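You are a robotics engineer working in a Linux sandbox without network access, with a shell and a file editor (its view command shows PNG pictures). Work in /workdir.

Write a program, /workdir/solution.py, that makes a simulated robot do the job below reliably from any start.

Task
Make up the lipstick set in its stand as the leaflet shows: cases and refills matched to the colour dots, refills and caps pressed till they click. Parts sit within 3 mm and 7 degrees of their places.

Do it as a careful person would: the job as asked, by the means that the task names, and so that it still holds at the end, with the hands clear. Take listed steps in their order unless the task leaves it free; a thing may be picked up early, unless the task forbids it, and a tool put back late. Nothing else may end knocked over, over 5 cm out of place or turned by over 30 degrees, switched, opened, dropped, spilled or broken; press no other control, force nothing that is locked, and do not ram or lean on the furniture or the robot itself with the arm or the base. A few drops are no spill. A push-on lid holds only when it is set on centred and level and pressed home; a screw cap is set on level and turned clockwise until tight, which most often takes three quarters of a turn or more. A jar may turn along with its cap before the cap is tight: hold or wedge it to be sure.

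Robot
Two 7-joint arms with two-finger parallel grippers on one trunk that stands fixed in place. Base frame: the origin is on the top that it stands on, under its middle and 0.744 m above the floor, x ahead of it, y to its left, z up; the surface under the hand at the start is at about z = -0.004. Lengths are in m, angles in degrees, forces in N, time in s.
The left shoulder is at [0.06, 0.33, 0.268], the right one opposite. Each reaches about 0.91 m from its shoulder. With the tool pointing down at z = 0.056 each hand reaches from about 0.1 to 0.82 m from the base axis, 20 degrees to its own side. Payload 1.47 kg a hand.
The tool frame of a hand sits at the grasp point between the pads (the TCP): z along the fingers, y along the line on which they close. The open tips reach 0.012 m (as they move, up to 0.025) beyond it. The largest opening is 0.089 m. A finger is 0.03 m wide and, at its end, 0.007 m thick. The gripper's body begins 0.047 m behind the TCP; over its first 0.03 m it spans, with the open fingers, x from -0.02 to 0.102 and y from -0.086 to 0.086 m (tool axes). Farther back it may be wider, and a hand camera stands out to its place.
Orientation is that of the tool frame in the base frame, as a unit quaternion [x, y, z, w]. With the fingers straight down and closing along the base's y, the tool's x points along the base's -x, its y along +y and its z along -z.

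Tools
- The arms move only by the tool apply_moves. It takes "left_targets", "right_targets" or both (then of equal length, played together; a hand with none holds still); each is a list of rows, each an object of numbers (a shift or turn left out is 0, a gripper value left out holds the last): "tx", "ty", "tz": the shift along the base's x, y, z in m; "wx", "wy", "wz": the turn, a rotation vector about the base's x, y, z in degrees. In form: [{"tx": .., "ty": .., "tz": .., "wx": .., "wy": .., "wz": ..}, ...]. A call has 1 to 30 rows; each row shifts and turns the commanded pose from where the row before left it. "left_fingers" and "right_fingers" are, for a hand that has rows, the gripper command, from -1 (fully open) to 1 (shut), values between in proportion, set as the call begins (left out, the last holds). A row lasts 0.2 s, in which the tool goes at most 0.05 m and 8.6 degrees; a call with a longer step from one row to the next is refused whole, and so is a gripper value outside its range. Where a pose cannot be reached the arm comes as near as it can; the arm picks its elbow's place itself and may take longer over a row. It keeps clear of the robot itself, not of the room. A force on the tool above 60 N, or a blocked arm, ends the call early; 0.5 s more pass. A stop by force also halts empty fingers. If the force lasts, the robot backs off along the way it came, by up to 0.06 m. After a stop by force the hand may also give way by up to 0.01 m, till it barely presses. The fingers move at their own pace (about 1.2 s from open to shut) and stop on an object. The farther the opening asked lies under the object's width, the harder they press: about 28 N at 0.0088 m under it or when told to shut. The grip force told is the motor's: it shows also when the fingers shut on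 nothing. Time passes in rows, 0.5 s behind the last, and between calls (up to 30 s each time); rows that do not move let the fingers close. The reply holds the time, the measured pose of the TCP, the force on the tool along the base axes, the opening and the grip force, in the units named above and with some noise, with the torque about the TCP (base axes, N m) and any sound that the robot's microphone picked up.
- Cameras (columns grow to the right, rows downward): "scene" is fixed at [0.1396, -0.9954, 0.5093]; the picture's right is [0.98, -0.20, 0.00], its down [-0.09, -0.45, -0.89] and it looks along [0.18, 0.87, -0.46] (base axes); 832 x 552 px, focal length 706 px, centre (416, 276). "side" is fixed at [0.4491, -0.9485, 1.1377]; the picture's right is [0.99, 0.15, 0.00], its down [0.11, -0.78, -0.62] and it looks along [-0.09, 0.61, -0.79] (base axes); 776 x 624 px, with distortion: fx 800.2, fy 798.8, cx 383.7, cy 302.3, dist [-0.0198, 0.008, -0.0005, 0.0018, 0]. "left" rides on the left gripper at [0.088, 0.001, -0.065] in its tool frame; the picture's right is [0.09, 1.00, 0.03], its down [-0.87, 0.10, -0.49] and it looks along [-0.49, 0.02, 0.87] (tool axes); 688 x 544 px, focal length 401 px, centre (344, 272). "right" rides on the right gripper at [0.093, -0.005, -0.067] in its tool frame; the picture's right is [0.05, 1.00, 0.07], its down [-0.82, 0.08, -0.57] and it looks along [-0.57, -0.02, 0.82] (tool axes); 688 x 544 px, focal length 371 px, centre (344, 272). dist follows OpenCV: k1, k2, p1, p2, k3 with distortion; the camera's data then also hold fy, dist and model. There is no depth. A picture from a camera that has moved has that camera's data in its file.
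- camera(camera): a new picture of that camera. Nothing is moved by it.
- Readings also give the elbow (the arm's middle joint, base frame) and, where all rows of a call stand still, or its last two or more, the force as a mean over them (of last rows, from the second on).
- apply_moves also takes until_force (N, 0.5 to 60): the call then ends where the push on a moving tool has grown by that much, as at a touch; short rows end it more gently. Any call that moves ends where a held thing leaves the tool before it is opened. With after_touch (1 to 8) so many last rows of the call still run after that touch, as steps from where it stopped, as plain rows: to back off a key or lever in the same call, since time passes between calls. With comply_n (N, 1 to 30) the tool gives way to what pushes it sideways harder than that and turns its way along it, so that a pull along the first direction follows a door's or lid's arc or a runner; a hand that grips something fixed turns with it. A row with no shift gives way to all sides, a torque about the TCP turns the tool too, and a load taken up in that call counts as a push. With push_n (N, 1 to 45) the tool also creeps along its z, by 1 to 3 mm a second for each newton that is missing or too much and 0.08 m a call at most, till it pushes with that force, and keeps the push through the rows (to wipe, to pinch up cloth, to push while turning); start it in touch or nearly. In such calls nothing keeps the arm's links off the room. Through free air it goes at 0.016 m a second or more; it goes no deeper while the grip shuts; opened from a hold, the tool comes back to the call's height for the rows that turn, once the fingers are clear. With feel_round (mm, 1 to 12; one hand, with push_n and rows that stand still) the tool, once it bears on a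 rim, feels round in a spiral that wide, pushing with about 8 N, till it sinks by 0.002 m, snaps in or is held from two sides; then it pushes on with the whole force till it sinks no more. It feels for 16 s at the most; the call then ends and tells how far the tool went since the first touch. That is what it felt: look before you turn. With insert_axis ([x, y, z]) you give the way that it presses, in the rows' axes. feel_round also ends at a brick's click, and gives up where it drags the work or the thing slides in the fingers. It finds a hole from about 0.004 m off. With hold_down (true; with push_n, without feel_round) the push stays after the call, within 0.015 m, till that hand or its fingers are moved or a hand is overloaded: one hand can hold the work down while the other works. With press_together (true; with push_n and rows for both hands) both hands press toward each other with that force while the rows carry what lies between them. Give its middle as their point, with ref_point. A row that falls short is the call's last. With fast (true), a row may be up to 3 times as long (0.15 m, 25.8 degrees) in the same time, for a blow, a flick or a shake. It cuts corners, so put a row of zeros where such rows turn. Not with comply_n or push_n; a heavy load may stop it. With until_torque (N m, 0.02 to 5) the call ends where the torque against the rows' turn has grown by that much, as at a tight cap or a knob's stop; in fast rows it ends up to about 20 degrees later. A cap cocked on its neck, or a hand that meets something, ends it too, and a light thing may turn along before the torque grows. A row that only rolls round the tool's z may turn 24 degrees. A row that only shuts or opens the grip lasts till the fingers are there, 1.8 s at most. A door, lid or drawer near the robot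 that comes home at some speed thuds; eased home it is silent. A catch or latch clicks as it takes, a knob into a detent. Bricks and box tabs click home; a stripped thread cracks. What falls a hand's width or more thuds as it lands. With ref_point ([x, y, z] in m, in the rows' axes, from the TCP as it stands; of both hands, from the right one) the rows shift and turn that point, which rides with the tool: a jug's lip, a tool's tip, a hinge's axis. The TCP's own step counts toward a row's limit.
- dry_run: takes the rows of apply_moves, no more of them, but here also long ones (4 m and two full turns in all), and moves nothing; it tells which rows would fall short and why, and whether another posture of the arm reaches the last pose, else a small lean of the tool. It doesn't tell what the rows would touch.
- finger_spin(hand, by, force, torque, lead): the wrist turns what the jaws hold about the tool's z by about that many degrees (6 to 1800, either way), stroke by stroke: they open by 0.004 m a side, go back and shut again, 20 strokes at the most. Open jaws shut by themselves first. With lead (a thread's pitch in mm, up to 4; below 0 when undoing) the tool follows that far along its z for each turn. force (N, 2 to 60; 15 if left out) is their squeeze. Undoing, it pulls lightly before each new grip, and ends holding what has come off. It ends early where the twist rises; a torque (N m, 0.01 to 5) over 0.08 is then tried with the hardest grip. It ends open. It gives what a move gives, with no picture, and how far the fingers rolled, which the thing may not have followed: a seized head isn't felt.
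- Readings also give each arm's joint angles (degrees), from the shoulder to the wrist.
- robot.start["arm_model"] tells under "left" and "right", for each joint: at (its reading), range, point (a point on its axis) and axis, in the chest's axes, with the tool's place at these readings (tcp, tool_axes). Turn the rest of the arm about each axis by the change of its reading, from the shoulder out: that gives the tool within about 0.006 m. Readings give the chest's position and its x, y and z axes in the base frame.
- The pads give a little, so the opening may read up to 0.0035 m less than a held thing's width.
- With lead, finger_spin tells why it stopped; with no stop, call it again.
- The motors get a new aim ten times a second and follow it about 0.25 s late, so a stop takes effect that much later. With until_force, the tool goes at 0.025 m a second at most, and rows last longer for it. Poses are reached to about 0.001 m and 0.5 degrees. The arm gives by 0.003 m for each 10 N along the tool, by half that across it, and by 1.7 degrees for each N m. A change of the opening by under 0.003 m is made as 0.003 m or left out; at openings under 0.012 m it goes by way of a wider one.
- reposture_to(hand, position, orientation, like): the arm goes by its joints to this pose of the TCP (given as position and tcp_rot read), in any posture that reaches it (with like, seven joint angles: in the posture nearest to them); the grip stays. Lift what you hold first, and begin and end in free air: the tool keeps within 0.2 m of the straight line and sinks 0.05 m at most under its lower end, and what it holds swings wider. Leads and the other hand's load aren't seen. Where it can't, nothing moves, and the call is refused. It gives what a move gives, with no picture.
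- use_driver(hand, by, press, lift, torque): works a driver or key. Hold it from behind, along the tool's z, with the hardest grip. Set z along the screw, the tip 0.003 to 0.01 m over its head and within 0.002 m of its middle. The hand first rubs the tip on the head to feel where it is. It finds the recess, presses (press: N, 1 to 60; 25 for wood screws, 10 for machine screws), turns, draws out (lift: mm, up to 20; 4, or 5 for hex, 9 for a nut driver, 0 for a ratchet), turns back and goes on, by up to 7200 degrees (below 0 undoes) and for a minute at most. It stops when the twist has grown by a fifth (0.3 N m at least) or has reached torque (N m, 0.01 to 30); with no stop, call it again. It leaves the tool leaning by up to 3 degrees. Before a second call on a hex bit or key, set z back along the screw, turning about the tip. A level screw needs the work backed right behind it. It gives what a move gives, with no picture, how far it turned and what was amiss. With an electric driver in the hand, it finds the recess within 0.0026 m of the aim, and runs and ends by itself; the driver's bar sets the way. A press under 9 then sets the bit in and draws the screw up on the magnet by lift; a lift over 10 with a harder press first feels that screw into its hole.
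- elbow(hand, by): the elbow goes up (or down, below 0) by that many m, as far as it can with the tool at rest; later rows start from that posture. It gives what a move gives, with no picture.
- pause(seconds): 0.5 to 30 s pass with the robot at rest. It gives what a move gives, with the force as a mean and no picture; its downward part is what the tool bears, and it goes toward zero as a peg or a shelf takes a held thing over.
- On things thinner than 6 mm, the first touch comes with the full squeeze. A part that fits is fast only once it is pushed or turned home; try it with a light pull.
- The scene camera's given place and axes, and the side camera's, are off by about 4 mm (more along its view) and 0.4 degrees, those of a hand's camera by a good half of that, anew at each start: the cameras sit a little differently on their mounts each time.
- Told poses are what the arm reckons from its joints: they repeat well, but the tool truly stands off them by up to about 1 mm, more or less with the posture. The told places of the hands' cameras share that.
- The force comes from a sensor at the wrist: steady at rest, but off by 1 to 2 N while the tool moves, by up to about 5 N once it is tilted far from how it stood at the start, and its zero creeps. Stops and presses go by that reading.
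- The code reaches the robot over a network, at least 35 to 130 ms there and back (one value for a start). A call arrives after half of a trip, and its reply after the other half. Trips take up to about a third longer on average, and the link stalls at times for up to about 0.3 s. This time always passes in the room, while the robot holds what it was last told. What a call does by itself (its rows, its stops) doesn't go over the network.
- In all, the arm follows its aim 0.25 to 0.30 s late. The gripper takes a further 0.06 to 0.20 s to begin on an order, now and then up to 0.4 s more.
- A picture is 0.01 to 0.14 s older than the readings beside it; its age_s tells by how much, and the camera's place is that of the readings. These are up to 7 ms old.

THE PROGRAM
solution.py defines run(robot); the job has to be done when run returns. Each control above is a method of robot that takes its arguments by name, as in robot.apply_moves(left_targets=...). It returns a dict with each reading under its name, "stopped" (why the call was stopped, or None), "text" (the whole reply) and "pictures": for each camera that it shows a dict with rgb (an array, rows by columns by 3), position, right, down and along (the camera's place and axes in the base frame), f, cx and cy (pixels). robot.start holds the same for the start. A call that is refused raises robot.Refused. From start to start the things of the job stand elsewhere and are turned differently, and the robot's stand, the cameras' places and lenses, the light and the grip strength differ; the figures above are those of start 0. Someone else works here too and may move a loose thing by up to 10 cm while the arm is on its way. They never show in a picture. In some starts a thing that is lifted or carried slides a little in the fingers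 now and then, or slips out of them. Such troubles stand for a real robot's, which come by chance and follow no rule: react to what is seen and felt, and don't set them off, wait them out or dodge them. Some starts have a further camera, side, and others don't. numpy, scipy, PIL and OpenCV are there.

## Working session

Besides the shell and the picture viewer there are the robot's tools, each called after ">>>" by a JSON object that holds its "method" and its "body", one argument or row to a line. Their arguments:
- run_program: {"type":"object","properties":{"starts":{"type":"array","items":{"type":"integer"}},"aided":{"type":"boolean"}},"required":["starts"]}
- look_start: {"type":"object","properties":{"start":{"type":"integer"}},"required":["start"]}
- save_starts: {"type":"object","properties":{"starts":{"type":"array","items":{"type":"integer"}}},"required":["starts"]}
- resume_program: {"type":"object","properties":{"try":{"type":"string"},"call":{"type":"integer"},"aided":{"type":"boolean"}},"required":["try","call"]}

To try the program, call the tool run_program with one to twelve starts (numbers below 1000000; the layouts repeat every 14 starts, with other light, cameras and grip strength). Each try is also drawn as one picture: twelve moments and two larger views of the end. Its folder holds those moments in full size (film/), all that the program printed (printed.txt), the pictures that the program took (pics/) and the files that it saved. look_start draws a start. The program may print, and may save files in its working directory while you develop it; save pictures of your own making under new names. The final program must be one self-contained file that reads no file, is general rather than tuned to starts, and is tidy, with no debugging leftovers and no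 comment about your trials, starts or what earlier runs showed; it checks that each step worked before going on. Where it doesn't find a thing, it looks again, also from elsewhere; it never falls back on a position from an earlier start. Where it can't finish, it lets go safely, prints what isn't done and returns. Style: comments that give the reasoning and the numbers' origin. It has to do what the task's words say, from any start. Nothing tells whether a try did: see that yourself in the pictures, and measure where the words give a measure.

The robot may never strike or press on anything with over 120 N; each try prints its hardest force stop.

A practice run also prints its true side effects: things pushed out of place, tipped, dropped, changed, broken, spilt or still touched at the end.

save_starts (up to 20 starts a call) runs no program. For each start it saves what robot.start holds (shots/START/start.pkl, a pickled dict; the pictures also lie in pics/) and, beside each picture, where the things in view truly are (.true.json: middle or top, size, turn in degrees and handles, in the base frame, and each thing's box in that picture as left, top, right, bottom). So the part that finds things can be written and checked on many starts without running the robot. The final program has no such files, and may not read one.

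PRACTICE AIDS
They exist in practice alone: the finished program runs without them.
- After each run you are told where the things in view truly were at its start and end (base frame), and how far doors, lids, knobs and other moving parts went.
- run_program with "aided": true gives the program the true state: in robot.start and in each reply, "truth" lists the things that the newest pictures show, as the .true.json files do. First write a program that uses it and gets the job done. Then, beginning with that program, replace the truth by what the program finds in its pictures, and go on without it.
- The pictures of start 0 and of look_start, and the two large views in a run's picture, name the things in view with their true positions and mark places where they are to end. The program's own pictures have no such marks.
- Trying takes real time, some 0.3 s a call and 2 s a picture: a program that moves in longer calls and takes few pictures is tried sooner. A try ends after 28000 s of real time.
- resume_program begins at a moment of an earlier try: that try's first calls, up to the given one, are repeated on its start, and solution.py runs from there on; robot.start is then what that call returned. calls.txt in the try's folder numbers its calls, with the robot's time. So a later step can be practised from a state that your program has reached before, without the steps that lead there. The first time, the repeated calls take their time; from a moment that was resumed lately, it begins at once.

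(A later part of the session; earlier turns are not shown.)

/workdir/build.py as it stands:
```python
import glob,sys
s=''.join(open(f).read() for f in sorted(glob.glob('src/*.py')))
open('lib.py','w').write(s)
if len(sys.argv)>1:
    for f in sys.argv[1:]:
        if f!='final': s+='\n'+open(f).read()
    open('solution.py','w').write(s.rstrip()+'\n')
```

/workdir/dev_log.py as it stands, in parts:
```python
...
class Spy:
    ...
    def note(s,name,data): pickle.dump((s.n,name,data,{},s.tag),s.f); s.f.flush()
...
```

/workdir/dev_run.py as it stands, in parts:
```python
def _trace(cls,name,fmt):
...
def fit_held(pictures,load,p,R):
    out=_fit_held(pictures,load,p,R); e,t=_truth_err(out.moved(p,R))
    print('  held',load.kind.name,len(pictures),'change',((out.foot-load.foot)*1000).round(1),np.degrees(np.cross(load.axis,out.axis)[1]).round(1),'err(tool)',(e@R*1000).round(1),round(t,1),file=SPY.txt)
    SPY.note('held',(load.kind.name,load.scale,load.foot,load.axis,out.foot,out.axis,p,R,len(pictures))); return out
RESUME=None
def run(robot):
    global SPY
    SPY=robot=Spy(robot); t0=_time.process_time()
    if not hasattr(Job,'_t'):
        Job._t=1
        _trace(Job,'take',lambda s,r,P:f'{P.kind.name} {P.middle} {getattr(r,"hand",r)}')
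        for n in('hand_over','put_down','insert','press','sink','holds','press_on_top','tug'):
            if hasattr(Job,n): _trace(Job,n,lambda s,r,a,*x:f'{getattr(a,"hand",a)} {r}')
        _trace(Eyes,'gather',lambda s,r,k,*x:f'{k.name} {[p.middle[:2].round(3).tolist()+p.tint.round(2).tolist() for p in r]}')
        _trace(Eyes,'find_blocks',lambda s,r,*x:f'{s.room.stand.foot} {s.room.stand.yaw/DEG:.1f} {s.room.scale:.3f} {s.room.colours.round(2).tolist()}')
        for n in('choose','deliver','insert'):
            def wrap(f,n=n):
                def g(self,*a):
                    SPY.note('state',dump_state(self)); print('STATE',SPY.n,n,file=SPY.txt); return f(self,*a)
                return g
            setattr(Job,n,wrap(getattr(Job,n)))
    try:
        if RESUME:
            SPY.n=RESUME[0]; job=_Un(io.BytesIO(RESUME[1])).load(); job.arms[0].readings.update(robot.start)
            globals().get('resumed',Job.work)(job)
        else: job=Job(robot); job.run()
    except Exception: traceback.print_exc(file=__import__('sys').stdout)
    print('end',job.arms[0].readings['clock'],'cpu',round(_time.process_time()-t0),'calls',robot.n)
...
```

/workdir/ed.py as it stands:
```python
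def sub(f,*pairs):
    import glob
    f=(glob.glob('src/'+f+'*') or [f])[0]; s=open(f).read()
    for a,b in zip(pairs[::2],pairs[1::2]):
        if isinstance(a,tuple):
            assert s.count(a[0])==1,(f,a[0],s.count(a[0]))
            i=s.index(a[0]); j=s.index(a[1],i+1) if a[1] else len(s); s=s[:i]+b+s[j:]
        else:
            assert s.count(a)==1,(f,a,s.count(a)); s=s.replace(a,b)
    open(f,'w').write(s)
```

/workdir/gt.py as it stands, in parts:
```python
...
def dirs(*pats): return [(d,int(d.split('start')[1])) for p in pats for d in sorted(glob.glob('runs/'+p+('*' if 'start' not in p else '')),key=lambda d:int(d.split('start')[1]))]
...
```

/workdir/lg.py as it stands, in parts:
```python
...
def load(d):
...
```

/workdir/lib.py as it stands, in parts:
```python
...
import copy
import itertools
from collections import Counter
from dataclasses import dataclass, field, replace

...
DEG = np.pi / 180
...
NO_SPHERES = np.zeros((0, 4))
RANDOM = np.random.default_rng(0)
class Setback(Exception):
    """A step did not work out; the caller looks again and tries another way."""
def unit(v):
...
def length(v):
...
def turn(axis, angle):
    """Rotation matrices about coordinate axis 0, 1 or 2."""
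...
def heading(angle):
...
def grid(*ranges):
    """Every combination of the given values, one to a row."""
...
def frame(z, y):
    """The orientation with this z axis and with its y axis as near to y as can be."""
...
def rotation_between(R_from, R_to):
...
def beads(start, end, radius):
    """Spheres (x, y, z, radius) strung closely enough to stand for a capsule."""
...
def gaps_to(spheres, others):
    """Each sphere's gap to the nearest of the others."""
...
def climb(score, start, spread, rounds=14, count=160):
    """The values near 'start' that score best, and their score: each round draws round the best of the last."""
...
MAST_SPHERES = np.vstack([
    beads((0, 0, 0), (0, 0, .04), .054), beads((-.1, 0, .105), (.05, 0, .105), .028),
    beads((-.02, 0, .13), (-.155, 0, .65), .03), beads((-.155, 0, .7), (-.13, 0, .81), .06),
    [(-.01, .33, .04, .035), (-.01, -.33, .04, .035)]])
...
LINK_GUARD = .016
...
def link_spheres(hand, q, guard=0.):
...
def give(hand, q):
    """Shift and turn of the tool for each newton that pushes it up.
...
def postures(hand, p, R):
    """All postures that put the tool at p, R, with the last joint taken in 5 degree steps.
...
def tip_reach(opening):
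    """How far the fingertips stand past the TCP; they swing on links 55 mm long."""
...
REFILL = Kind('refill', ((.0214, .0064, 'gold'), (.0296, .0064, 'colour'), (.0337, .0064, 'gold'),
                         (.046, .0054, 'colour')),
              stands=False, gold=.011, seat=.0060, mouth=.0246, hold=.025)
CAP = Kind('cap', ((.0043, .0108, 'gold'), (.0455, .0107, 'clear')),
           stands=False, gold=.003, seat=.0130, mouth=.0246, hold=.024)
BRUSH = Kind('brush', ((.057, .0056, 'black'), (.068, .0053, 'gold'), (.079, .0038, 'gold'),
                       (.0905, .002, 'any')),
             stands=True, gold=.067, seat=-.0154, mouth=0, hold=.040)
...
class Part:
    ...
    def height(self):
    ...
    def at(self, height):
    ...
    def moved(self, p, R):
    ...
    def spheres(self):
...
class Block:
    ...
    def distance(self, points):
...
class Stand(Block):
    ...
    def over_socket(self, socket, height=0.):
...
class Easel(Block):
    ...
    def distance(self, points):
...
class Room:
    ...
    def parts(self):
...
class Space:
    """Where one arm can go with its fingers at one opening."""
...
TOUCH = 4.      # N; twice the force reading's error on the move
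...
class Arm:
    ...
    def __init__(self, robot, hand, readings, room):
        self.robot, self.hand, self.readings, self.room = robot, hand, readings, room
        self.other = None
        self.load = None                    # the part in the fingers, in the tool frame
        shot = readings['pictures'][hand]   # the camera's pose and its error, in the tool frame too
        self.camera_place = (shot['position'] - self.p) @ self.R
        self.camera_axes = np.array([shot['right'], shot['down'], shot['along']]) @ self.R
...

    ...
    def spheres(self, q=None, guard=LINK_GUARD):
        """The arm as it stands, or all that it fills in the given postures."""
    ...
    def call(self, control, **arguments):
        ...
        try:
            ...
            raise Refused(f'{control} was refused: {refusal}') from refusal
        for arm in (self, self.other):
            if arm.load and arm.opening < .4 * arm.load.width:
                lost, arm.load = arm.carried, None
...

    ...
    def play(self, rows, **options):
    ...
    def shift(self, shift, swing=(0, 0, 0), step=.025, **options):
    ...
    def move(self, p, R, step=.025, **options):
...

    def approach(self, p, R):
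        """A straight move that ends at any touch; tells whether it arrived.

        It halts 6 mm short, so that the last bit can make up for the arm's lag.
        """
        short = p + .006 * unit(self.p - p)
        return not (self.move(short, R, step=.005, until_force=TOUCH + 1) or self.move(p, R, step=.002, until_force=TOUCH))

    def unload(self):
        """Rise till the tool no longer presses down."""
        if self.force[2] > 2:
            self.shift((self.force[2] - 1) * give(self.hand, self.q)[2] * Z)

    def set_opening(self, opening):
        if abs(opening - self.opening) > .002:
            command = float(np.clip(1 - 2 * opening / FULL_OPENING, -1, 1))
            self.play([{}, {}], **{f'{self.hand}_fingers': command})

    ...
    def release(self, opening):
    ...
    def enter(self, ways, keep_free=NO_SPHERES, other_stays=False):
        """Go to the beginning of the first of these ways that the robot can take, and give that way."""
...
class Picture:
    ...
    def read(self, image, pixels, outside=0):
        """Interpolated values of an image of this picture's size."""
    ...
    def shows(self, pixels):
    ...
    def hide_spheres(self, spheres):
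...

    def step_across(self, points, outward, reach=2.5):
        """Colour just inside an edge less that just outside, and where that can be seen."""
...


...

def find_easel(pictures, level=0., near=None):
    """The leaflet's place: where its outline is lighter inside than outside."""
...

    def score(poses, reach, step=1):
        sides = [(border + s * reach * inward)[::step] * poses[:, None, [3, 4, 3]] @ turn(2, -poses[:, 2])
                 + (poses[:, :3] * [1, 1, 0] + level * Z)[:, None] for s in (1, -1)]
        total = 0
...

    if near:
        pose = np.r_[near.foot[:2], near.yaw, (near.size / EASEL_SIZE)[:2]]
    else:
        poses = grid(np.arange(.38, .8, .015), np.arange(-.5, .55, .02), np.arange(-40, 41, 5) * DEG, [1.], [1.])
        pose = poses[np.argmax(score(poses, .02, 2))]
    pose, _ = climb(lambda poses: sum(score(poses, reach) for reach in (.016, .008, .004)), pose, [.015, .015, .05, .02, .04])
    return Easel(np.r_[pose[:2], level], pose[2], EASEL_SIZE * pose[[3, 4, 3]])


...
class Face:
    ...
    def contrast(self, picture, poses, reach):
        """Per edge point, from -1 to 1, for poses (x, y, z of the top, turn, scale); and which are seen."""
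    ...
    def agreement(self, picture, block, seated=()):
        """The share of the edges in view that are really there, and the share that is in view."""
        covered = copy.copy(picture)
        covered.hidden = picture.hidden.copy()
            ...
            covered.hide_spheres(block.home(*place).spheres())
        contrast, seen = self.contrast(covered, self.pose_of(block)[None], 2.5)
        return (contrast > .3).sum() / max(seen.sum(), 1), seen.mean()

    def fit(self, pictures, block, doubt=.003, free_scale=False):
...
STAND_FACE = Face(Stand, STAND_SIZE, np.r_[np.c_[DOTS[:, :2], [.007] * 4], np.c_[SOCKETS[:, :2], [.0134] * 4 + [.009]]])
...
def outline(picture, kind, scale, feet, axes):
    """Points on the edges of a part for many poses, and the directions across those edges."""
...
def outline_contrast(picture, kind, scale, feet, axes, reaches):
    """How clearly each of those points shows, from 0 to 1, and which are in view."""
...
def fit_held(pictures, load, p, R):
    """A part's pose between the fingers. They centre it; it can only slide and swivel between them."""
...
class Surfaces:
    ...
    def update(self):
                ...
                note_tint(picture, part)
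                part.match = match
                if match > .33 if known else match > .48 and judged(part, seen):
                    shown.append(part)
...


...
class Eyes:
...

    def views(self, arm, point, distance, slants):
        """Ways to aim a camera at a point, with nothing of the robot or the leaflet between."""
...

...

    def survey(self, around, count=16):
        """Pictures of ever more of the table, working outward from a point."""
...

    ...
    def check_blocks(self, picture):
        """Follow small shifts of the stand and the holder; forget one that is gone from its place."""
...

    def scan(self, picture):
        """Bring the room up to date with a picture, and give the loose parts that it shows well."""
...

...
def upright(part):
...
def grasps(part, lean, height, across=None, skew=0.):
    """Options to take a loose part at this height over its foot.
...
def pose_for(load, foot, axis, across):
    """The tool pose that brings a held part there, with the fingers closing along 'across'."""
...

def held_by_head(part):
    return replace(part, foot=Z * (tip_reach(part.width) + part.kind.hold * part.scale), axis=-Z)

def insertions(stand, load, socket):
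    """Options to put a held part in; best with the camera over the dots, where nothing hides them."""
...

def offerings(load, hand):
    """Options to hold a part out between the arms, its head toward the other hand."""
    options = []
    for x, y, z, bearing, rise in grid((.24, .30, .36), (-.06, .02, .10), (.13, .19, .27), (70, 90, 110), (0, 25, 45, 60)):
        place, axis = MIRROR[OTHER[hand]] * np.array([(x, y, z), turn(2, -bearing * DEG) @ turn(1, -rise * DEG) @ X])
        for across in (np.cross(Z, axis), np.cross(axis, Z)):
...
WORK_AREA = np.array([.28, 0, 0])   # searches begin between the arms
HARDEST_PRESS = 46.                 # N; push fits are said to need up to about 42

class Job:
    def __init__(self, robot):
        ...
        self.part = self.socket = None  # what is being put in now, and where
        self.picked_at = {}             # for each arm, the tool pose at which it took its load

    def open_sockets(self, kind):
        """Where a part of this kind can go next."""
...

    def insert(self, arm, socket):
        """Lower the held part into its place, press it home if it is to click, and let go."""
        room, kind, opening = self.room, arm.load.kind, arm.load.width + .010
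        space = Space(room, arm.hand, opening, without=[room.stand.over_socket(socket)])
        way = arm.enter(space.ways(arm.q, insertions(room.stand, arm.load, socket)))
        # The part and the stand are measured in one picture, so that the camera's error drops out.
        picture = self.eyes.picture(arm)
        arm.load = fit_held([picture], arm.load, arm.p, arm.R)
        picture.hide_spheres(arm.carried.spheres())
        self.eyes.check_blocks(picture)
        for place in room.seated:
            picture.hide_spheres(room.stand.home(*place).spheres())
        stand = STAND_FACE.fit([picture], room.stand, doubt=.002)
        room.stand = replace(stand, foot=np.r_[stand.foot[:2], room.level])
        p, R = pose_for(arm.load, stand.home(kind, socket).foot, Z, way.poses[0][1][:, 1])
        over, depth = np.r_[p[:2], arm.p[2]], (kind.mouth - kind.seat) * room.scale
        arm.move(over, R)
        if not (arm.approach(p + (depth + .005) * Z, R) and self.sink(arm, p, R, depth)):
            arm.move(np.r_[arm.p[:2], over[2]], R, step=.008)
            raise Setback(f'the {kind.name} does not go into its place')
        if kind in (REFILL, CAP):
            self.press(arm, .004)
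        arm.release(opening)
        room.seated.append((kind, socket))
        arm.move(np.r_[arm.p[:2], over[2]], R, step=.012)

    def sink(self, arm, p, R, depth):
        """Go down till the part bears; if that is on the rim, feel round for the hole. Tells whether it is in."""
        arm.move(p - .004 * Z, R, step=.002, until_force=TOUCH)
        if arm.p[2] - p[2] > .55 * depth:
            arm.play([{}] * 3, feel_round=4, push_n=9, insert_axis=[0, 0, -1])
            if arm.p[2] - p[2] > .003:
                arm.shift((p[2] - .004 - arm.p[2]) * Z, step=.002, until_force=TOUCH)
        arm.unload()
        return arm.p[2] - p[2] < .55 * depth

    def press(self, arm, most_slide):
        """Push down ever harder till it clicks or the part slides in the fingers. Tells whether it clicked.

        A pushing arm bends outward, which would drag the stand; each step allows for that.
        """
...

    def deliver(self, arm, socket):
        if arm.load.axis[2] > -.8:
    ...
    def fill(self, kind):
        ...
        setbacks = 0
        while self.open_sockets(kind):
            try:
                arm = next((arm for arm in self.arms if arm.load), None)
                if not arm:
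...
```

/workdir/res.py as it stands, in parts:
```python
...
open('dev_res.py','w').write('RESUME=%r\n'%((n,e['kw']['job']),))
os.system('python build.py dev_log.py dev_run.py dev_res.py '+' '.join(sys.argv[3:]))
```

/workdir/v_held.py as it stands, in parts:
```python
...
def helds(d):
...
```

View /workdir/o.png

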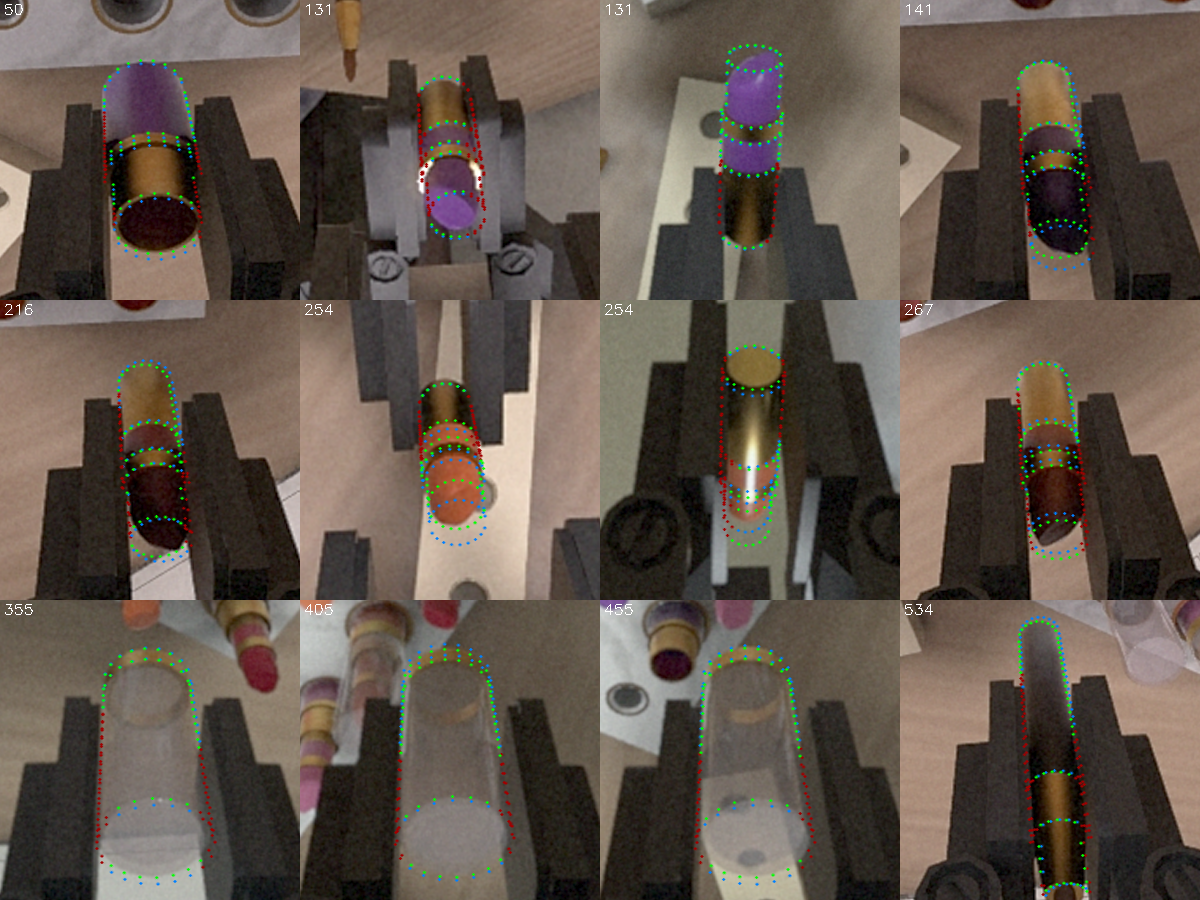

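```bash
cd /workdir && awk '$1>=175&&$1<=185&&$2=="apply"' runs/024_start3/log.txt | cut -c1-125 | sed 's/apply . [0-9.]* //; s/{} //'
python - <<'E'
import ed
ed.sub('b_',
'''    @property
    def middle(self):''','''    @property
    def firm(self):
        """The length from the foot up to the lipstick or the bristles."""
        return self.kind.zones[-2 if self.kind in (REFILL, BRUSH) else -1][0] * self.scale

    @property
    def middle(self):''')
ed.sub('h_',
'''    # The soft tip of a refill or the brush is left alone.
    firm = part.kind.zones[-2 if part.kind in (REFILL, BRUSH) else -1][0] * part.scale
''','',"share * firm,","share * part.firm,",
'''    if upright(part):
        return [option for lean in np.array([0, 15, -15, 30, -30]) * DEG
                for option in grasps(part, lean, part.kind.hold * part.scale)]
    return grasps(part, 0, 0)''','''    if part.axis[2] > .7:
        return [option for lean in np.array([0, 15, -15, 30, -30]) * DEG
                for option in grasps(part, lean, part.kind.hold * part.scale)]
    return grasps(part, 0, .013 * upright(part))''')
E
python build.py; cat > t_held.py <<'E'
from v_held import *
import lib
for d,s in dirs(*sys.argv[1:]):
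  for n,pcs,P0,P1,p,R,t in helds(d):
    P=lib.fit_held(pcs,P0,p,R)
    def err(P):
        W=P.moved(p,R); return ((W.middle-t['centre'])@R*1000).round(1),round(t['tilt']-np.degrees(np.arccos(abs(W.axis[2]))),1)
    print(s,n,P0.kind.name,len(pcs),'prior',*err(P0),'old',*err(P1),'new',*err(P))
E
python - <<'E'
import ed
ed.sub('f2_',("def fit_held(","class Surfaces"),'''def fit_held(pictures, load, p, R):
    """A part's pose between the fingers. They centre it; it can only slide and swivel between them."""
    pivot = load.at(np.clip((Z * (tip_reach(load.width) - .008) - load.foot) @ load.axis, .008, load.firm - .008))
    usual = np.array([.0012, .0004, .0012, 2 * DEG])
    # The lipstick is cut on the slant, so only the firm length has a known outline.
    firm = replace(load.kind, zones=load.kind.zones[:-1]) if load.firm < load.height else load.kind
    # One picture alone cannot tell a shift along its line of sight.
    blind = unit(load.foot - (pictures[0].origin - p) @ R) * (len(pictures) == 1)

    def poses(values):
        swivel = turn(1, values[:, 3])
        return pivot + values[:, :3] + swivel @ (load.foot - pivot), swivel @ load.axis

    def score(values):
        feet, axes = poses(values)
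        views = [outline_contrast(picture, firm, load.scale, p + feet @ R.T, axes @ R.T, (1.5, 4)) for picture in pictures]
        odd = np.log1p((values / usual) ** 2).sum(1) + ((values[:, :3] @ np.c_[Y, blind] / usual[1]) ** 2).sum(1)
        return np.mean([np.where(seen, contrast, .6).mean(1) for contrast, seen in views], 0) - .006 * odd

    tries = [climb(score, np.zeros(4), usual * [wide, 1, wide, wide], rounds=10, count=100 * wide) for wide in (1, 5)]
    (foot,), (axis,) = poses(max(tries, key=lambda fit: fit[1])[0][None])
    return replace(load, foot=foot, axis=axis)


''')
E
python build.py; python t_held.py 024
```

```text
175 [ -0.1  -0.1 -27.2] {uf: 4.0} -> [258.9 128.7  88.5] F [-0.1, 0.1, 0.8] w 0.0125 ["stopped in row 9 (left h
176 [-0.3  0.2 -1.6] -> [259.1 128.8  88.4] F [-1.1, 0.5, 5.5] w 0.0125 
177 [-0.4  0.2 -1.6] -> [258.6 128.5  88.3] F [-0.5, 0.9, 8.0] w 0.0125 
178 [-0.2  0.3 -1.6] -> [258.5 128.9  88.1] F [-0.9, 0.9, 13.0] w 0.0125 
179 [-0.1  0.1 -1.6] -> [258.6 128.6  88.1] F [-0.9, 1.6, 16.1] w 0.0125 
180 [-0.2  0.3 -1.6] -> [258.8 129.2  87.9] F [-1.4, 1.4, 21.1] w 0.0125 
181 [-0.3 -0.  -1.6] -> [259.3 129.   87.7] F [-1.6, 1.0, 23.3] w 0.0125 
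182 [-0.5  0.1 -1.6] -> [258.9 128.7  86.2] F [-1.3, 1.2, 23.6] w 0.0125 
183 [-0.3  0.2 -1.6] -> [258.8 129.   85.2] F [-0.9, 1.3, 25.4] w 0.0125 
184 [-0.3  0.1 -1.6] -> [258.9 129.4  84. ] F [-0.7, 1.5, 25.9] w 0.0125 
185 [ 2.6 -1.5  9.8] -> [259.1 128.8  84.5] F [-0.2, 0.1, 0.7] w 0.0125 
3 50 case 1 prior [ 0.3 -0.3  0.6] -0.3 old [ 0.5 -0.3  1.7] -0.3 new [ 0.9 -0.3  1.2] -0.1
3 69 case 1 prior [ 0.1 -0.3  0.5] -0.2 old [ 0.  -0.3  1.3] -0.3 new [ 0.4 -0.3  0.9] -0.5
3 88 case 1 prior [-0.8  0.2  0.7] -0.1 old [-0.8  0.   1.6] -0.1 new [-0.4  0.1  1.1] -0.1
3 107 case 1 prior [-0.7  0.2  0.6] -0.0 old [-0.4  0.1  1.8] -0.2 new [0.  0.2 1.2] -0.2
3 131 refill 2 prior [-0.   0.2  0.3] -0.4 old [-0.   0.2  0.7] -0.7 new [0.7 0.2 0.3] -0.4
3 141 refill 1 prior [ 0.8  0.3 -0.3] 0.7 old [-6.1  0.2  8. ] -1.3 new [ 0.5 -0.2 -0.5] 0.6
3 151 refill 1 prior [-5.9  0.1  8. ] 0.8 old [-6.1  0.2  8.3] 0.9 new [-6.   0.1  7.9] -0.2
3 161 refill 1 prior [-6.   0.1  8.8] 2.9 old [-6.6  0.3  9.2] 2.3 new [-6.3  0.   8.6] 2.6
3 171 refill 1 prior [-5.9  0.2  9.8] 2.8 old [-6.8  0.2  9.8] 1.7 new [-6.7  0.2  9.3] 2.8
3 203 refill 2 prior [ 0.7 -0.1  0.8] 0.1 old [ 1.5 -0.2  1.4] -1.0 new [ 2.2 -0.1  1.2] -0.5
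3 216 refill 1 prior [ 1.7  0.  -0.1] 0.8 old [-2.9 -0.2  4.6] 0.4 new [ 1.3 -0.2 -0.3] 0.4
3 254 refill 2 prior [-0.5 -0.1  0.7] -0.1 old [ 0.1 -0.1 -0.9] 5.2 new [ 0.1 -0.1  0.3] 0.3
3 267 refill 1 prior [ 1.   0.2 -0.4] 4.7 old [ 0.7  0.4 -1.2] 3.9 new [ 0.3  0.3 -0.9] 4.2
3 299 refill 2 prior [ 0.5 -0.2  1.2] -0.3 old [ 1.1 -0.2  1.1] -1.1 new [ 0.1 -0.1  1.3] -0.2
3 311 refill 1 prior [-1.2  0.3  1.1] 0.9 old [-1.9  0.2  1.4] -0.0 new [-1.6  0.1  0.9] 0.4
3 343 cap 2 prior [1.4 0.1 2.4] 1.8 old [0.6 0.1 1.2] 1.3 new [0.7 0.1 1.2] 1.3
3 355 cap 1 prior [ 0.4 -0.2  0.1] 0.8 old [-1.2 -0.3  2.4] -0.2 new [ 0.4 -0.3  0.6] -1.2
3 393 cap 2 prior [0.4 0.2 1. ] 0.1 old [0.7 0.2 1.7] 0.8 new [0.6 0.3 1.6] 0.6
3 405 cap 1 prior [ 1.1 -0.3  0.1] 0.8 old [-1.7 -0.1  2.5] -0.4 new [ 0.4 -0.3 -0. ] -1.6
3 442 cap 2 prior [-0.1 -0.8  1.2] 0.2 old [ 0.6 -0.7  1.5] 0.4 new [ 0.7 -0.7  1.5] 0.5
3 455 cap 1 prior [ 1.4 -0.3  0.1] 0.6 old [-1.5 -0.1  3.4] 0.0 new [ 2.2 -0.2  0.9] 0.7
3 491 cap 2 prior [ 1.5 -0.4  0.6] 0.0 old [ 2.1 -0.5 -0.3] 1.3 new [ 2.1 -0.5 -0.3] 1.3
3 503 cap 1 prior [-0.4 -0.1  1.5] 1.0 old [-0.7  0.2  1.8] 0.5 new [-0.4  0.1  1.5] 0.6
3 534 brush 1 prior [ 1.2 -0.4  1.3] 0.9 old [ 0.2 -0.8  1.6] -0.1 new [ 0.8 -0.4  1.1] -0.5
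```

```bash
cd /workdir && awk '$1>=204&&$1<=221' runs/024_start3/log.txt | cut -c1-125 | sed 's/apply . [0-9.]* //; s/{} //'; cat > x_ref.py <<'E'
def run(robot):
    def look():
        r=robot.camera(camera='left')
        print([(t['name'][-5:],t['centre'],t['tilt']) for t in r['truth'] if abs(t['centre'][0]-.337)<.02 and abs(t['centre'][1]-.223)<.02])
    look()
    for i in range(4):
        r=robot.apply_moves(left_targets=[dict(tx=-.001,ty=.0004,tz=-.002)]*3); print(r['left_position'],r['left_contact_force'],r['left_moment'],r['left_grip_width'],r['left_gripper_force']); look()
E
python build.py x_ref.py
```

```text
204 [-1.6  1.5 -0.8] -> [277.   41.2 192.9] F [0.1, 0.3, -0.4] w 0.028 
205 [  8.9 -23.2 -24. ] {uf: 5.0} -> [285.8  17.7 168.6] F [0.1, 0.2, -0.3] w 0.028 
206 [ 1.6 -3.7 -3.9] {uf: 4.0} -> [287.6  14.6 165.1] F [0.0, 0.1, -0.1] w 0.028 
207 [0 0 0] {f: 1.0} -> [287.4  14.6 165.1] F [-0.4, -0.1, -0.1] w 0.0125 
208 [0 0 0] {f: 0.36} -> [305.3 -34.  144.5] F [-2.4, -1.7, 1.8] w 0.028 
209 [-10.   26.3  27.3] -> [277.1  40.9 192.4] F [0.2, 0.2, -0.4] w 0.0125 
210 REFUSED reposture_to left [-36. -33.  36. 160. -41. -23.   4.] it found no way there; nothing moved
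210 repos l 371.4 [0 0 0] -> [430.1 101.4 258. ] F [0.1, 0.0, -0.2] w 0.0125 
211 REFUSED reposture_to left [-36. -33.  36. 160. -41. -23.   4.] it found no way there; nothing moved
211 repos l 372.9 [0 0 0] -> [484.3 163.  288.3] F [0.2, 0.2, 0.0] w 0.0125 
212 repos l 375.0 [0 0 0] -> [516.2 236.3 303.6] F [0.1, 0.3, 0.0] w 0.0125 
213 repos l 379.2 [0 0 0] -> [463.5 451.7 230.8] F [0.2, 0.2, 0.0] w 0.0125 
214 repos l 381.4 [0 0 0] -> [339.6 222.  135.7] F [0.1, 0.2, 0.1] w 0.0125 
215 dry_run  insert
216 camera left insert
217 [-3.2  3.9  0. ] -> [336.8 226.7 135.3] F [-0.1, 0.1, -0.2] w 0.0125 
218 [ -0.4  -0.7 -29.1] {uf: 5.0} -> [335.9 226.1 107.2] F [0.2, -0.1, 0.0] w 0.0125 
219 [ 0.5 -0.2 -7. ] {uf: 4.0} -> [336.5 225.3 100.2] F [0.2, 0.1, 0.0] w 0.0125 
220 [ -0.1   0.6 -27.1] {uf: 4.0} -> [336.7 225.2  90.2] F [-0.2, 0.0, 0.6] w 0.0125 ["stopped in row 8 (left h
221 [0 0 0] {'feel_round': 4, 'push_n': 9, 'insert_axis': [0, 0, -1]} -> [336.8 223.4  80.7] F [-0.2, 0.1, 0.9]
```

>>> {"method": "resume_program", "body": {
  "try": "024_start3",
  "call": 222,
  "aided": true
}}

```text
start 3: the program ran to its end; ended at 398 s after 9 calls; force stops 0; side effects: lip refill red is still touched; picture: runs/025_start3/film.png
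truly, at the start (base frame, m): lipstick case middle [0.313, 0.546, 0.011], turned 172.0 degrees; lipstick case middle [0.392, 0.582, 0.011], turned 121.0 degrees; lipstick case middle [0.417, 0.424, 0.011], turned -98.0 degrees; lipstick case middle [0.221, 0.389, 0.011], turned -97.0 degrees; lip brush middle [0.309, -0.144, 0.041], turned -23.0 degrees; lipstick refill middle [0.21, -0.017, -0.002], turned 179.0 degrees; clear lipstick cap middle [0.522, 0.517, 0.002], turned -45.0 degrees; lipstick refill middle [0.434, -0.058, -0.002], turned 6.0 degrees; clear lipstick cap middle [0.356, 0.336, 0.002], turned -102.0 degrees; lipstick refill middle [0.33, -0.225, -0.002], turned 100.0 degrees; clear lipstick cap middle [0.443, 0.639, 0.002], turned -127.0 degrees; lipstick refill middle [0.146, 0.164, -0.002], turned 152.0 degrees; clear lipstick cap middle [0.22, 0.44, 0.002], turned 16.0 degrees; lipstick leaflet middle [0.581, 0.153, 0.124], turned -87.0 degrees; refill holder middle [0.293, -0.063, -0.001], turned -79.0 degrees; lipstick stand middle [0.269, 0.164, 0.003], turned -131.0 degrees
truly, at the end (base frame, m): lipstick case middle [0.297, 0.241, 0.02], turned 63.0 degrees; lipstick case middle [0.273, 0.207, 0.02], turned 69.0 degrees; lipstick case middle [0.248, 0.173, 0.02], turned 153.0 degrees; lipstick case middle [0.224, 0.139, 0.02], turned -11.0 degrees; lip brush middle [0.309, -0.144, 0.041], turned -23.0 degrees; lipstick refill middle [0.334, 0.228, 0.027], turned -85.0 degrees; clear lipstick cap middle [0.522, 0.517, 0.002], turned -45.0 degrees; lipstick refill middle [0.434, -0.058, -0.002], turned 6.0 degrees; clear lipstick cap middle [0.356, 0.336, 0.002], turned -102.0 degrees; lipstick refill middle [0.33, -0.225, -0.002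], turned 100.0 degrees; clear lipstick cap middle [0.443, 0.639, 0.002], turned -127.0 degrees; lipstick refill middle [0.245, 0.138, 0.038], turned -45.0 degrees; clear lipstick cap middle [0.22, 0.44, 0.002], turned 16.0 degrees; lipstick stand middle [0.244, 0.179, 0.003], turned -125.0 degrees; refill holder middle [0.293, -0.063, -0.001], turned -79.0 degrees; lipstick leaflet middle [0.581, 0.153, 0.124], turned -87.0 degrees
[('efill', [0.342, 0.224, 0.038], 29)]
[0.3436, 0.2229, 0.064] [1.2, -0.6, 9.5] [-0.01, 0.02, -0.01] 0.012 28.4
[('efill', [0.342, 0.224, 0.038], 30)]
[0.3407, 0.2248, 0.0571] [1.3, -0.6, 9.7] [0.02, 0.06, 0.0] 0.012 28.0
[('efill', [0.338, 0.227, 0.033], 53)]
[0.3384, 0.2253, 0.0524] [2.2, -0.4, 11.9] [0.12, 0.09, -0.03] 0.012 28.2
[('efill', [0.336, 0.228, 0.029], 67)]
[0.337, 0.2263, 0.0485] [2.8, -0.5, 16.6] [0.16, 0.21, -0.03] 0.012 27.9
[('efill', [0.334, 0.228, 0.027], 76)]
```

```bash
cd /workdir && python - <<'E'
import ed
ed.sub('e_',
'''    def step_across(self''','''    def without(self, parts):
        """A copy in which these parts are hidden too."""
        other = copy.copy(self)
        other.hidden = self.hidden.copy()
        for part in parts:
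            other.hide_spheres(part.spheres())
        return other

    def step_across(self''',
"def find_easel(pictures, level=0., near=None):","def find_easel(pictures):",
"+ (poses[:, :3] * [1, 1, 0] + level * Z)[:, None] for","+ poses[:, None, :3] * [1, 1, 0] for",
("    if near:\n","    pose, _ = climb(lambda poses"),'''    poses = grid(np.arange(.38, .8, .015), np.arange(-.5, .55, .02), np.arange(-40, 41, 5) * DEG, [1.], [1.])
    pose = poses[np.argmax(score(poses, .02, 2))]
''',
"np.r_[pose[:2], level], pose[2], EASEL","np.r_[pose[:2], 0], pose[2], EASEL")
ed.sub('f1_',
("        covered = copy.copy(picture)","        contrast, seen = self.contrast(covered"),"        covered = picture.without(block.home(*place) for place in seated)\n")
ed.sub('f2_',"                part.match = match\n","")
ed.sub('d_',
"        shot = readings['pictures']","        self.clicked = False                # whether a catch was heard to take since this was cleared\n        shot = readings['pictures']",
"        for arm in (self, self.other):\n","        self.clicked |= bool(re.search('heard:.*(snap|click)', self.readings['text']))\n        for arm in (self, self.other):\n",
("    def approach(self","    def unload"),'''    def approach(self, p, R):
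        """A straight move that ends at any touch; tells whether it arrived.

        It halts halfway, so that the rest can make up for the joints' friction.
        """
        halfway = p + min(.02, length(self.p - p) / 2) * unit(self.p - p)
        return not (self.move(halfway, R, step=.005, until_force=TOUCH + 1) or self.move(p, R, step=.003, until_force=TOUCH))

    def touch_down(self, lowest):
        """Go straight down till the tool bears on something, at most to this height."""
        self.shift((lowest - self.p[2]) * Z, step=.002, until_force=TOUCH)
        self.unload()

    def rise_to(self, height):
        self.shift((height - self.p[2]) * Z, step=.01)

''')
ed.sub('a_',"import itertools\n","import itertools\nimport re\n")
ed.sub('g_',
("    def views(self","    def survey"),'''    def views(self, arm, point, distance, slants, bearings=range(0, 360, 45), other_stays=False):
        """Ways to aim a camera at a point, with nothing of the robot or the leaflet between."""
        options = []
        for slant, bearing, roll in grid(slants, bearings, range(0, 360, 45)) * DEG:
            if slant or not bearing:
                toward = -np.cos(slant) * Z + np.sin(slant) * heading(bearing)
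                R = frame(toward, heading(roll + bearing + .01)) @ arm.camera_axes
                R = frame(R[:, 2], R[:, 1])
                p = point - distance * toward - R @ arm.camera_place
                options.append((1 + R[2, 2] + .7 * slant + .1 * RANDOM.random(), [(p, R)]))
        space = Space(self.room, arm.hand, arm.opening, arm.other.spheres() if other_stays else NO_SPHERES, arm.load)
        for way in space.ways(arm.q, options):
            (p, R), = way.poses
            camera = p + R @ arm.camera_place
            sight = beads(point + .03 * unit(camera - point), camera, .012)
            robot = np.vstack([space.robot, link_spheres(arm.hand, way.postures[0], LINK_GUARD)])
            if (gaps_to(sight, robot).min() > -LINK_GUARD and gaps_to(sight, MAST_SPHERES).min() > 0
                    and self.room.easel.distance(sight[:, :3]).min() > 0):
                yield way

    def picture_from(self, arm, ways, **options):
        try:
            arm.enter(ways, **options)
        except Slipped:
            raise
        except Setback:
            return None
        return self.picture(arm)

    def look_at(self, point, distance, slants=(0, 25), arms=None):
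        """A picture of a point from about that distance, by whichever camera gets there best, if any."""
        choices = [(arm, list(itertools.islice(self.views(arm, point, distance, slants), 60))) for arm in arms or self.arms]
        arm, ways = min(choices, key=lambda choice: choice[1][0].cost if choice[1] else np.inf)
        return self.picture_from(arm, ways, keep_free=beads(point, point + distance * Z, distance / 3))

''',
"    def scan(self, picture):",'''    def stand_in(self, picture):
        """The stand just as this picture has it, or None if too little of it shows."""
        room = self.room
        picture = picture.without(room.parts() + [arm.carried for arm in self.arms if arm.load])
        stand = STAND_FACE.fit([picture], room.stand, doubt=.002)
        there, in_view = STAND_FACE.agreement(picture, stand)
        return stand if there > .6 and in_view > .2 and abs(stand.foot[2] - room.level) < .005 else None

    def locate_stand(self, picture):
        self.check_blocks(picture)
        stand = self.stand_in(picture)
        if not stand:
            self.scan(self.look_at(self.room.stand.foot, .3))
            raise Setback('the stand could not be made out from over its socket')
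        self.room.stand = replace(stand, foot=np.r_[stand.foot[:2], self.room.level])
        return stand

    def take_aim(self, arm, socket):
        """Measure a held part against the stand below it, and give the stand as this hand sees it.

        The hand's own camera cannot tell how far off the part is, so the other looks across.
        Both see the stand, which takes the errors of the cameras' places out.
        """
        bearings = np.arctan2(arm.R[1, 1], arm.R[0, 1]) / DEG + np.array([0, 25, -25, 50, -50])
        across = self.picture_from(arm.other, self.views(arm.other, arm.carried.foot - .02 * Z, .25, (45, 60),
                                                         np.r_[bearings, bearings + 180], other_stays=True), other_stays=True)
        pictures = [self.picture(arm)]
        stand = self.locate_stand(pictures[0])
        if across and (same := self.stand_in(across)):
            across.origin += stand.over_socket(socket) - same.over_socket(socket)
            pictures.append(across)
        arm.load = fit_held(pictures, arm.load, arm.p, arm.R)
        return stand

    def scan(self, picture):''')
ed.sub('h_',
("def held_by_head","def insertions"),'''def held_by_head(part, hold=None):
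    """A part in the tool frame, lined up with the fingers, whose tips end at this height over its foot."""
    return replace(part, foot=Z * (tip_reach(part.width) + (hold or part.kind.hold * part.scale)), axis=-Z)


''',"\n\n\n\ndef offerings","\n\ndef offerings")
ed.sub('i_',
"HARDEST_PRESS = 46. ","HARDEST_PRESS = 50. ",
"        self.picked_at = {}  ","        self.to_press = None            # the arm that has put in a part which has yet to click\n        self.picked_at = {}  ",
("    def insert(self","    def deliver"),'''    def insert(self, arm, socket):
        """Lower the held part into its place and let go."""
        room, kind, opening = self.room, arm.load.kind, arm.load.width + .010
        space = Space(room, arm.hand, opening, without=[room.stand.over_socket(socket)])
        (over, planned), _ = arm.enter(space.ways(arm.q, insertions(room.stand, arm.load, socket))).poses
        home = self.eyes.take_aim(arm, socket).home(kind, socket)
        p, R = pose_for(arm.load, home.foot, Z, planned[:, 1])
        if length((p - over)[:2]) > .012 or length(rotation_between(planned, R)) > 8 * DEG:
            raise Setback(f'the {kind.name} has shifted against the stand')
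        depth, arm.clicked = (kind.mouth - kind.seat) * room.scale, False
        arm.move(np.r_[p[:2], over[2]], R)
        inside = arm.approach(p + (depth + .005) * Z, R) and self.sink(arm, p[2], depth)
        if inside:
            arm.release(opening)
            room.seated.append((kind, socket))
            self.to_press = arm if kind in (REFILL, CAP) else None
        arm.rise_to(over[2])
        if not inside:
            raise Setback(f'the {kind.name} does not go into its place')

    def sink(self, arm, home, depth):
        """Go down till the part bears; if that is on the rim, feel round for the hole. Tells whether it is in."""
        arm.touch_down(home - .009)
        if arm.p[2] > home + .6 * depth:
            arm.play([{}] * 3, feel_round=4, push_n=9, insert_axis=[0, 0, -1])
            arm.touch_down(home - .009)
        # Beside its case, a refill would go 6 mm too deep.
        return home - .0035 < arm.p[2] < home + .6 * depth

    def press(self, arm, most_slide):
        """Push down ever harder till it clicks or the part slides in the fingers.

        A pushing arm bends outward, which would drag the stand; each step allows for that.
        """
        (p, R), yielding = (arm.p, arm.R), give(arm.hand, arm.q)
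        sent = np.zeros(6)
        for _ in range(25):
            step = -yielding * np.clip(HARDEST_PRESS + 1 - arm.force[2], 1, 4)
            step += .5 * np.r_[(p - arm.p) * [1, 1, 0], rotation_between(arm.R, R)]
            sent += step
            arm.shift(step[:3], step[3:], step=.002)
            if arm.clicked or arm.force[2] > HARDEST_PRESS or p[2] - arm.p[2] > most_slide:
                break
        back = np.r_[(arm.p[2] - p[2]) * Z, 0, 0, 0] - sent
        arm.shift(back[:3], back[3:], step=.005)

    def press_home(self, arm, kind, socket):
        """Press a part that has settled in its place till it clicks.

        A cap is pressed on its top with the shut fingertips. A refill is gripped by its
        barrel, to spare the lipstick; if the pads slide, they are set on its collar.
        """
        room, part = self.room, self.room.stand.home(kind, socket)
        opening, holds = (0, [part.height]) if kind is CAP else (part.width + .010, [None, part.firm + .002])
        space = Space(room, arm.hand, opening, without=[part.foot])
        arm.set_opening(opening)
        (over, R), _ = arm.enter(space.ways(arm.q, insertions(room.stand, held_by_head(part, holds[0]), socket))).poses
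        part = self.eyes.locate_stand(self.eyes.picture(arm)).home(kind, socket)
        for hold in holds:
            p, _ = pose_for(held_by_head(part, hold), part.foot + .001 * Z, Z, R[:, 1])
            if kind is CAP:
                arm.approach(p + .006 * Z, R)
                arm.touch_down(p[2] - .005)
                there = abs(arm.p[2] - p[2]) < .0035
            else:
                there = arm.approach(p, R)
                if there:
                    arm.set_opening(0)
                    there = abs(arm.opening - part.width) < .003
            if there:
                self.press(arm, .004)
            arm.set_opening(opening)
            if arm.clicked or not there:
                break
        arm.rise_to(over[2])
        if not there:
            raise Setback(f'the {kind.name} is not felt in its place')
        if not arm.clicked:
            raise Setback(f'the {kind.name} did not click')
        self.to_press = None

''',
'''        while self.open_sockets(kind):
            try:
''','''        while self.open_sockets(kind) or self.to_press:
            try:
                if self.to_press:
                    self.press_home(self.to_press, kind, self.socket)
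                    continue
''')
s=open('dev_run.py').read()
s=s.replace("for n in('hand_over','put_down','insert','press','sink','holds','press_on_top','tug'):","_trace(Job,'sink',lambda s,r,a,h,d:f'{r} dz {(a.p[2]-h)*1000:.1f}')\n        for n in('hand_over','put_down','insert','press_home'):")
s=s.replace("for n in('choose','deliver','insert'):","for n in('choose','deliver','insert','press_home'):")
s=s.replace("SPY.note('held',(load.kind.name,load.scale,load.foot,load.axis,out.foot,out.axis,p,R,len(pictures))); return out","SPY.note('origins',[q.origin for q in pictures]); SPY.note('held',(load.kind.name,load.scale,load.foot,load.axis,out.foot,out.axis,p,R,len(pictures))); return out")
s+='''
_print=print
def print(*a,**k):
    if 'file' not in k and 'SPY' in globals(): a=(SPY.n,)+a; _print(*a,file=SPY.txt)
    _print(*a,**k)
'''
open('dev_run.py','w').write(s)
E
python build.py dev_log.py dev_run.py; python -c "import solution"
```

```text
(no output)
```

>>> {"method": "run_program", "body": {
  "starts": [3,5],
  "aided": true
}}

```text
start 3: the program ran to its end; ended at 1082 s after 598 calls; force stops 0; side effects: none; picture: runs/026_start3/film.png
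truly, at the start (base frame, m): lipstick case middle [0.313, 0.546, 0.011], turned 172.0 degrees; lipstick case middle [0.392, 0.582, 0.011], turned 121.0 degrees; lipstick case middle [0.417, 0.424, 0.011], turned -98.0 degrees; lipstick case middle [0.221, 0.389, 0.011], turned -97.0 degrees; lip brush middle [0.309, -0.144, 0.041], turned -23.0 degrees; lipstick refill middle [0.21, -0.017, -0.002], turned 179.0 degrees; clear lipstick cap middle [0.522, 0.517, 0.002], turned -45.0 degrees; lipstick refill middle [0.434, -0.058, -0.002], turned 6.0 degrees; clear lipstick cap middle [0.356, 0.336, 0.002], turned -102.0 degrees; lipstick refill middle [0.33, -0.225, -0.002], turned 100.0 degrees; clear lipstick cap middle [0.443, 0.639, 0.002], turned -127.0 degrees; lipstick refill middle [0.146, 0.164, -0.002], turned 152.0 degrees; clear lipstick cap middle [0.22, 0.44, 0.002], turned 16.0 degrees; lipstick leaflet middle [0.581, 0.153, 0.124], turned -87.0 degrees; refill holder middle [0.293, -0.063, -0.001], turned -79.0 degrees; lipstick stand middle [0.269, 0.164, 0.003], turned -131.0 degrees
truly, at the end (base frame, m): lipstick case middle [0.334, 0.216, 0.02], turned 131.0 degrees; lipstick case middle [0.304, 0.186, 0.02], turned 64.0 degrees; lipstick case middle [0.276, 0.155, 0.02], turned -140.0 degrees; lipstick case middle [0.248, 0.125, 0.02], turned 116.0 degrees; lip brush middle [0.309, -0.144, 0.041], turned -23.0 degrees; lipstick refill middle [0.334, 0.216, 0.044], turned -60.0 degrees; clear lipstick cap middle [0.522, 0.517, 0.002], turned -45.0 degrees; lipstick refill middle [0.304, 0.186, 0.044], turned 137.0 degrees; clear lipstick cap middle [0.356, 0.336, 0.002], turned -102.0 degrees; lipstick refill middle [0.276, 0.155,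 0.044], turned -27.0 degrees; clear lipstick cap middle [0.443, 0.639, 0.002], turned -127.0 degrees; lipstick refill middle [0.234, 0.115, 0.038], turned 128.0 degrees; clear lipstick cap middle [0.22, 0.44, 0.002], turned 16.0 degrees; refill holder middle [0.293, -0.063, -0.001], turned -79.0 degrees; lipstick stand middle [0.272, 0.162, 0.003], turned -133.0 degrees
165 165 rp left [ -55.  -48.   76.  140. -128.  -67.  -55.] [-0.  3.  1. -1. -1.  1.  3.] stopped (left hand): the held thing left the tool; the commanded pose is now the measured one
165 Setback: the refill slipped out of the left hand.
472 Setback: no refill is to be seen.
504 Setback: no refill is to be seen.
549 Setback: no refill is to be seen.
585 Setback: no refill is to be seen.
Traceback (most recent call last):
  File "solution.py", line 1913, in run
    else: job=Job(robot); job.run()
                          ~~~~~~~^^
  File "solution.py", line 1826, in run
    self.work()
    ~~~~~~~~~^^
  File "solution.py", line 1818, in work
    self.fill(kind)
    ~~~~~~~~~^^^^^^
  File "solution.py", line 1803, in fill
    self.part, self.socket = self.choose(kind)
                             ~~~~~~~~~~~^^^^^^
  File "solution.py", line 1906, in g
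    SPY.note('state',dump_state(self)); print('STATE',SPY.n,n,file=SPY.txt); return f(self,*a)
                                                                                    ~^^^^^^^^^
  File "solution.py", line 1603, in choose
    raise Setback(f'no {kind.name} is to be seen')
<run_path>.Setback: no refill is to be seen
585 end 1082.3 cpu 239 calls 585

start 5: the program ran to its end; ended at 698 s after 469 calls; force stops 0; side effects: none; picture: runs/026_start5/film.png
truly, at the start (base frame, m): lipstick case middle [0.185, 0.135, 0.017], turned 117.0 degrees; lipstick case middle [0.2, 0.39, 0.017], turned -148.0 degrees; lipstick case middle [0.325, 0.3, 0.017], turned 37.0 degrees; lipstick case middle [0.453, 0.392, 0.017], turned 129.0 degrees; lip brush middle [0.237, -0.292, 0.047], turned -177.0 degrees; lipstick refill middle [0.382, -0.32, 0.004], turned 140.0 degrees; clear lipstick cap middle [0.242, 0.149, 0.008], turned 114.0 degrees; lipstick refill middle [0.425, -0.253, 0.004], turned 29.0 degrees; clear lipstick cap middle [0.3, 0.207, 0.008], turned 171.0 degrees; lipstick refill middle [0.335, -0.352, 0.004], turned 62.0 degrees; clear lipstick cap middle [0.422, 0.147, 0.008], turned -59.0 degrees; lipstick refill middle [0.419, -0.182, 0.004], turned -92.0 degrees; clear lipstick cap middle [0.425, 0.249, 0.008], turned 126.0 degrees; lipstick stand middle [0.32, 0.033, 0.01], turned -101.0 degrees; lipstick leaflet middle [0.636, 0.004, 0.126], turned -89.0 degrees; refill holder middle [0.201, -0.218, 0.005], turned -64.0 degrees
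truly, at the end (base frame, m): lipstick case middle [0.349, 0.11, 0.026], turned -45.0 degrees; lipstick case middle [0.34, 0.068, 0.026], turned -9.0 degrees; lipstick case middle [0.332, 0.027, 0.026], turned 26.0 degrees; lipstick case middle [0.323, -0.014, 0.026], turned 73.0 degrees; lip brush middle [0.237, -0.292, 0.047], turned -177.0 degrees; lipstick refill middle [0.349, 0.11, 0.05], turned 4.0 degrees; clear lipstick cap middle [0.34, 0.068, 0.057], turned 21.0 degrees; lipstick refill middle [0.34, 0.068, 0.05], turned -8.0 degrees; clear lipstick cap middle [0.3, 0.207, 0.008], turned 171.0 degrees; lipstick refill middle [0.332, 0.027, 0.05], turned 5.0 degrees; clear lipstick cap middle [0.422, 0.147, 0.008], turned -59.0 degrees; lipstick refill middle [0.323, -0.014, 0.05], turned -11.0 degrees; clear lipstick cap middle [0.425, 0.249, 0.008], turned 126.0 degrees; lipstick stand middle [0.325, 0.031, 0.01], turned -102.0 degrees; lipstick leaflet middle [0.636, 0.004, 0.126], turned -89.0 degrees; refill holder middle [0.201, -0.218, 0.005], turned -64.0 degrees
378 Setback: the cap did not click.
399 Setback: the cap did not click.
420 Setback: the cap did not click.
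441 Setback: the cap did not click.
463 Setback: the cap did not click.
Traceback (most recent call last):
  File "solution.py", line 1913, in run
    else: job=Job(robot); job.run()
                          ~~~~~~~^^
  File "solution.py", line 1826, in run
    self.work()
    ~~~~~~~~~^^
  File "solution.py", line 1818, in work
    self.fill(kind)
    ~~~~~~~~~^^^^^^
  File "solution.py", line 1799, in fill
    self.press_home(self.to_press, kind, self.socket)
    ~~~~~~~~~~~~~~~^^^^^^^^^^^^^^^^^^^^^^^^^^^^^^^^^^
  File "solution.py", line 1906, in g
    SPY.note('state',dump_state(self)); print('STATE',SPY.n,n,file=SPY.txt); return f(self,*a)
                                                                                    ~^^^^^^^^^
  File "solution.py", line 1874, in g
    r=f(self,*a,**k); return r
  File "solution.py", line 1783, in press_home
    raise Setback(f'the {kind.name} did not click')
<run_path>.Setback: the cap did not click
463 end 698.4 cpu 43 calls 463
```

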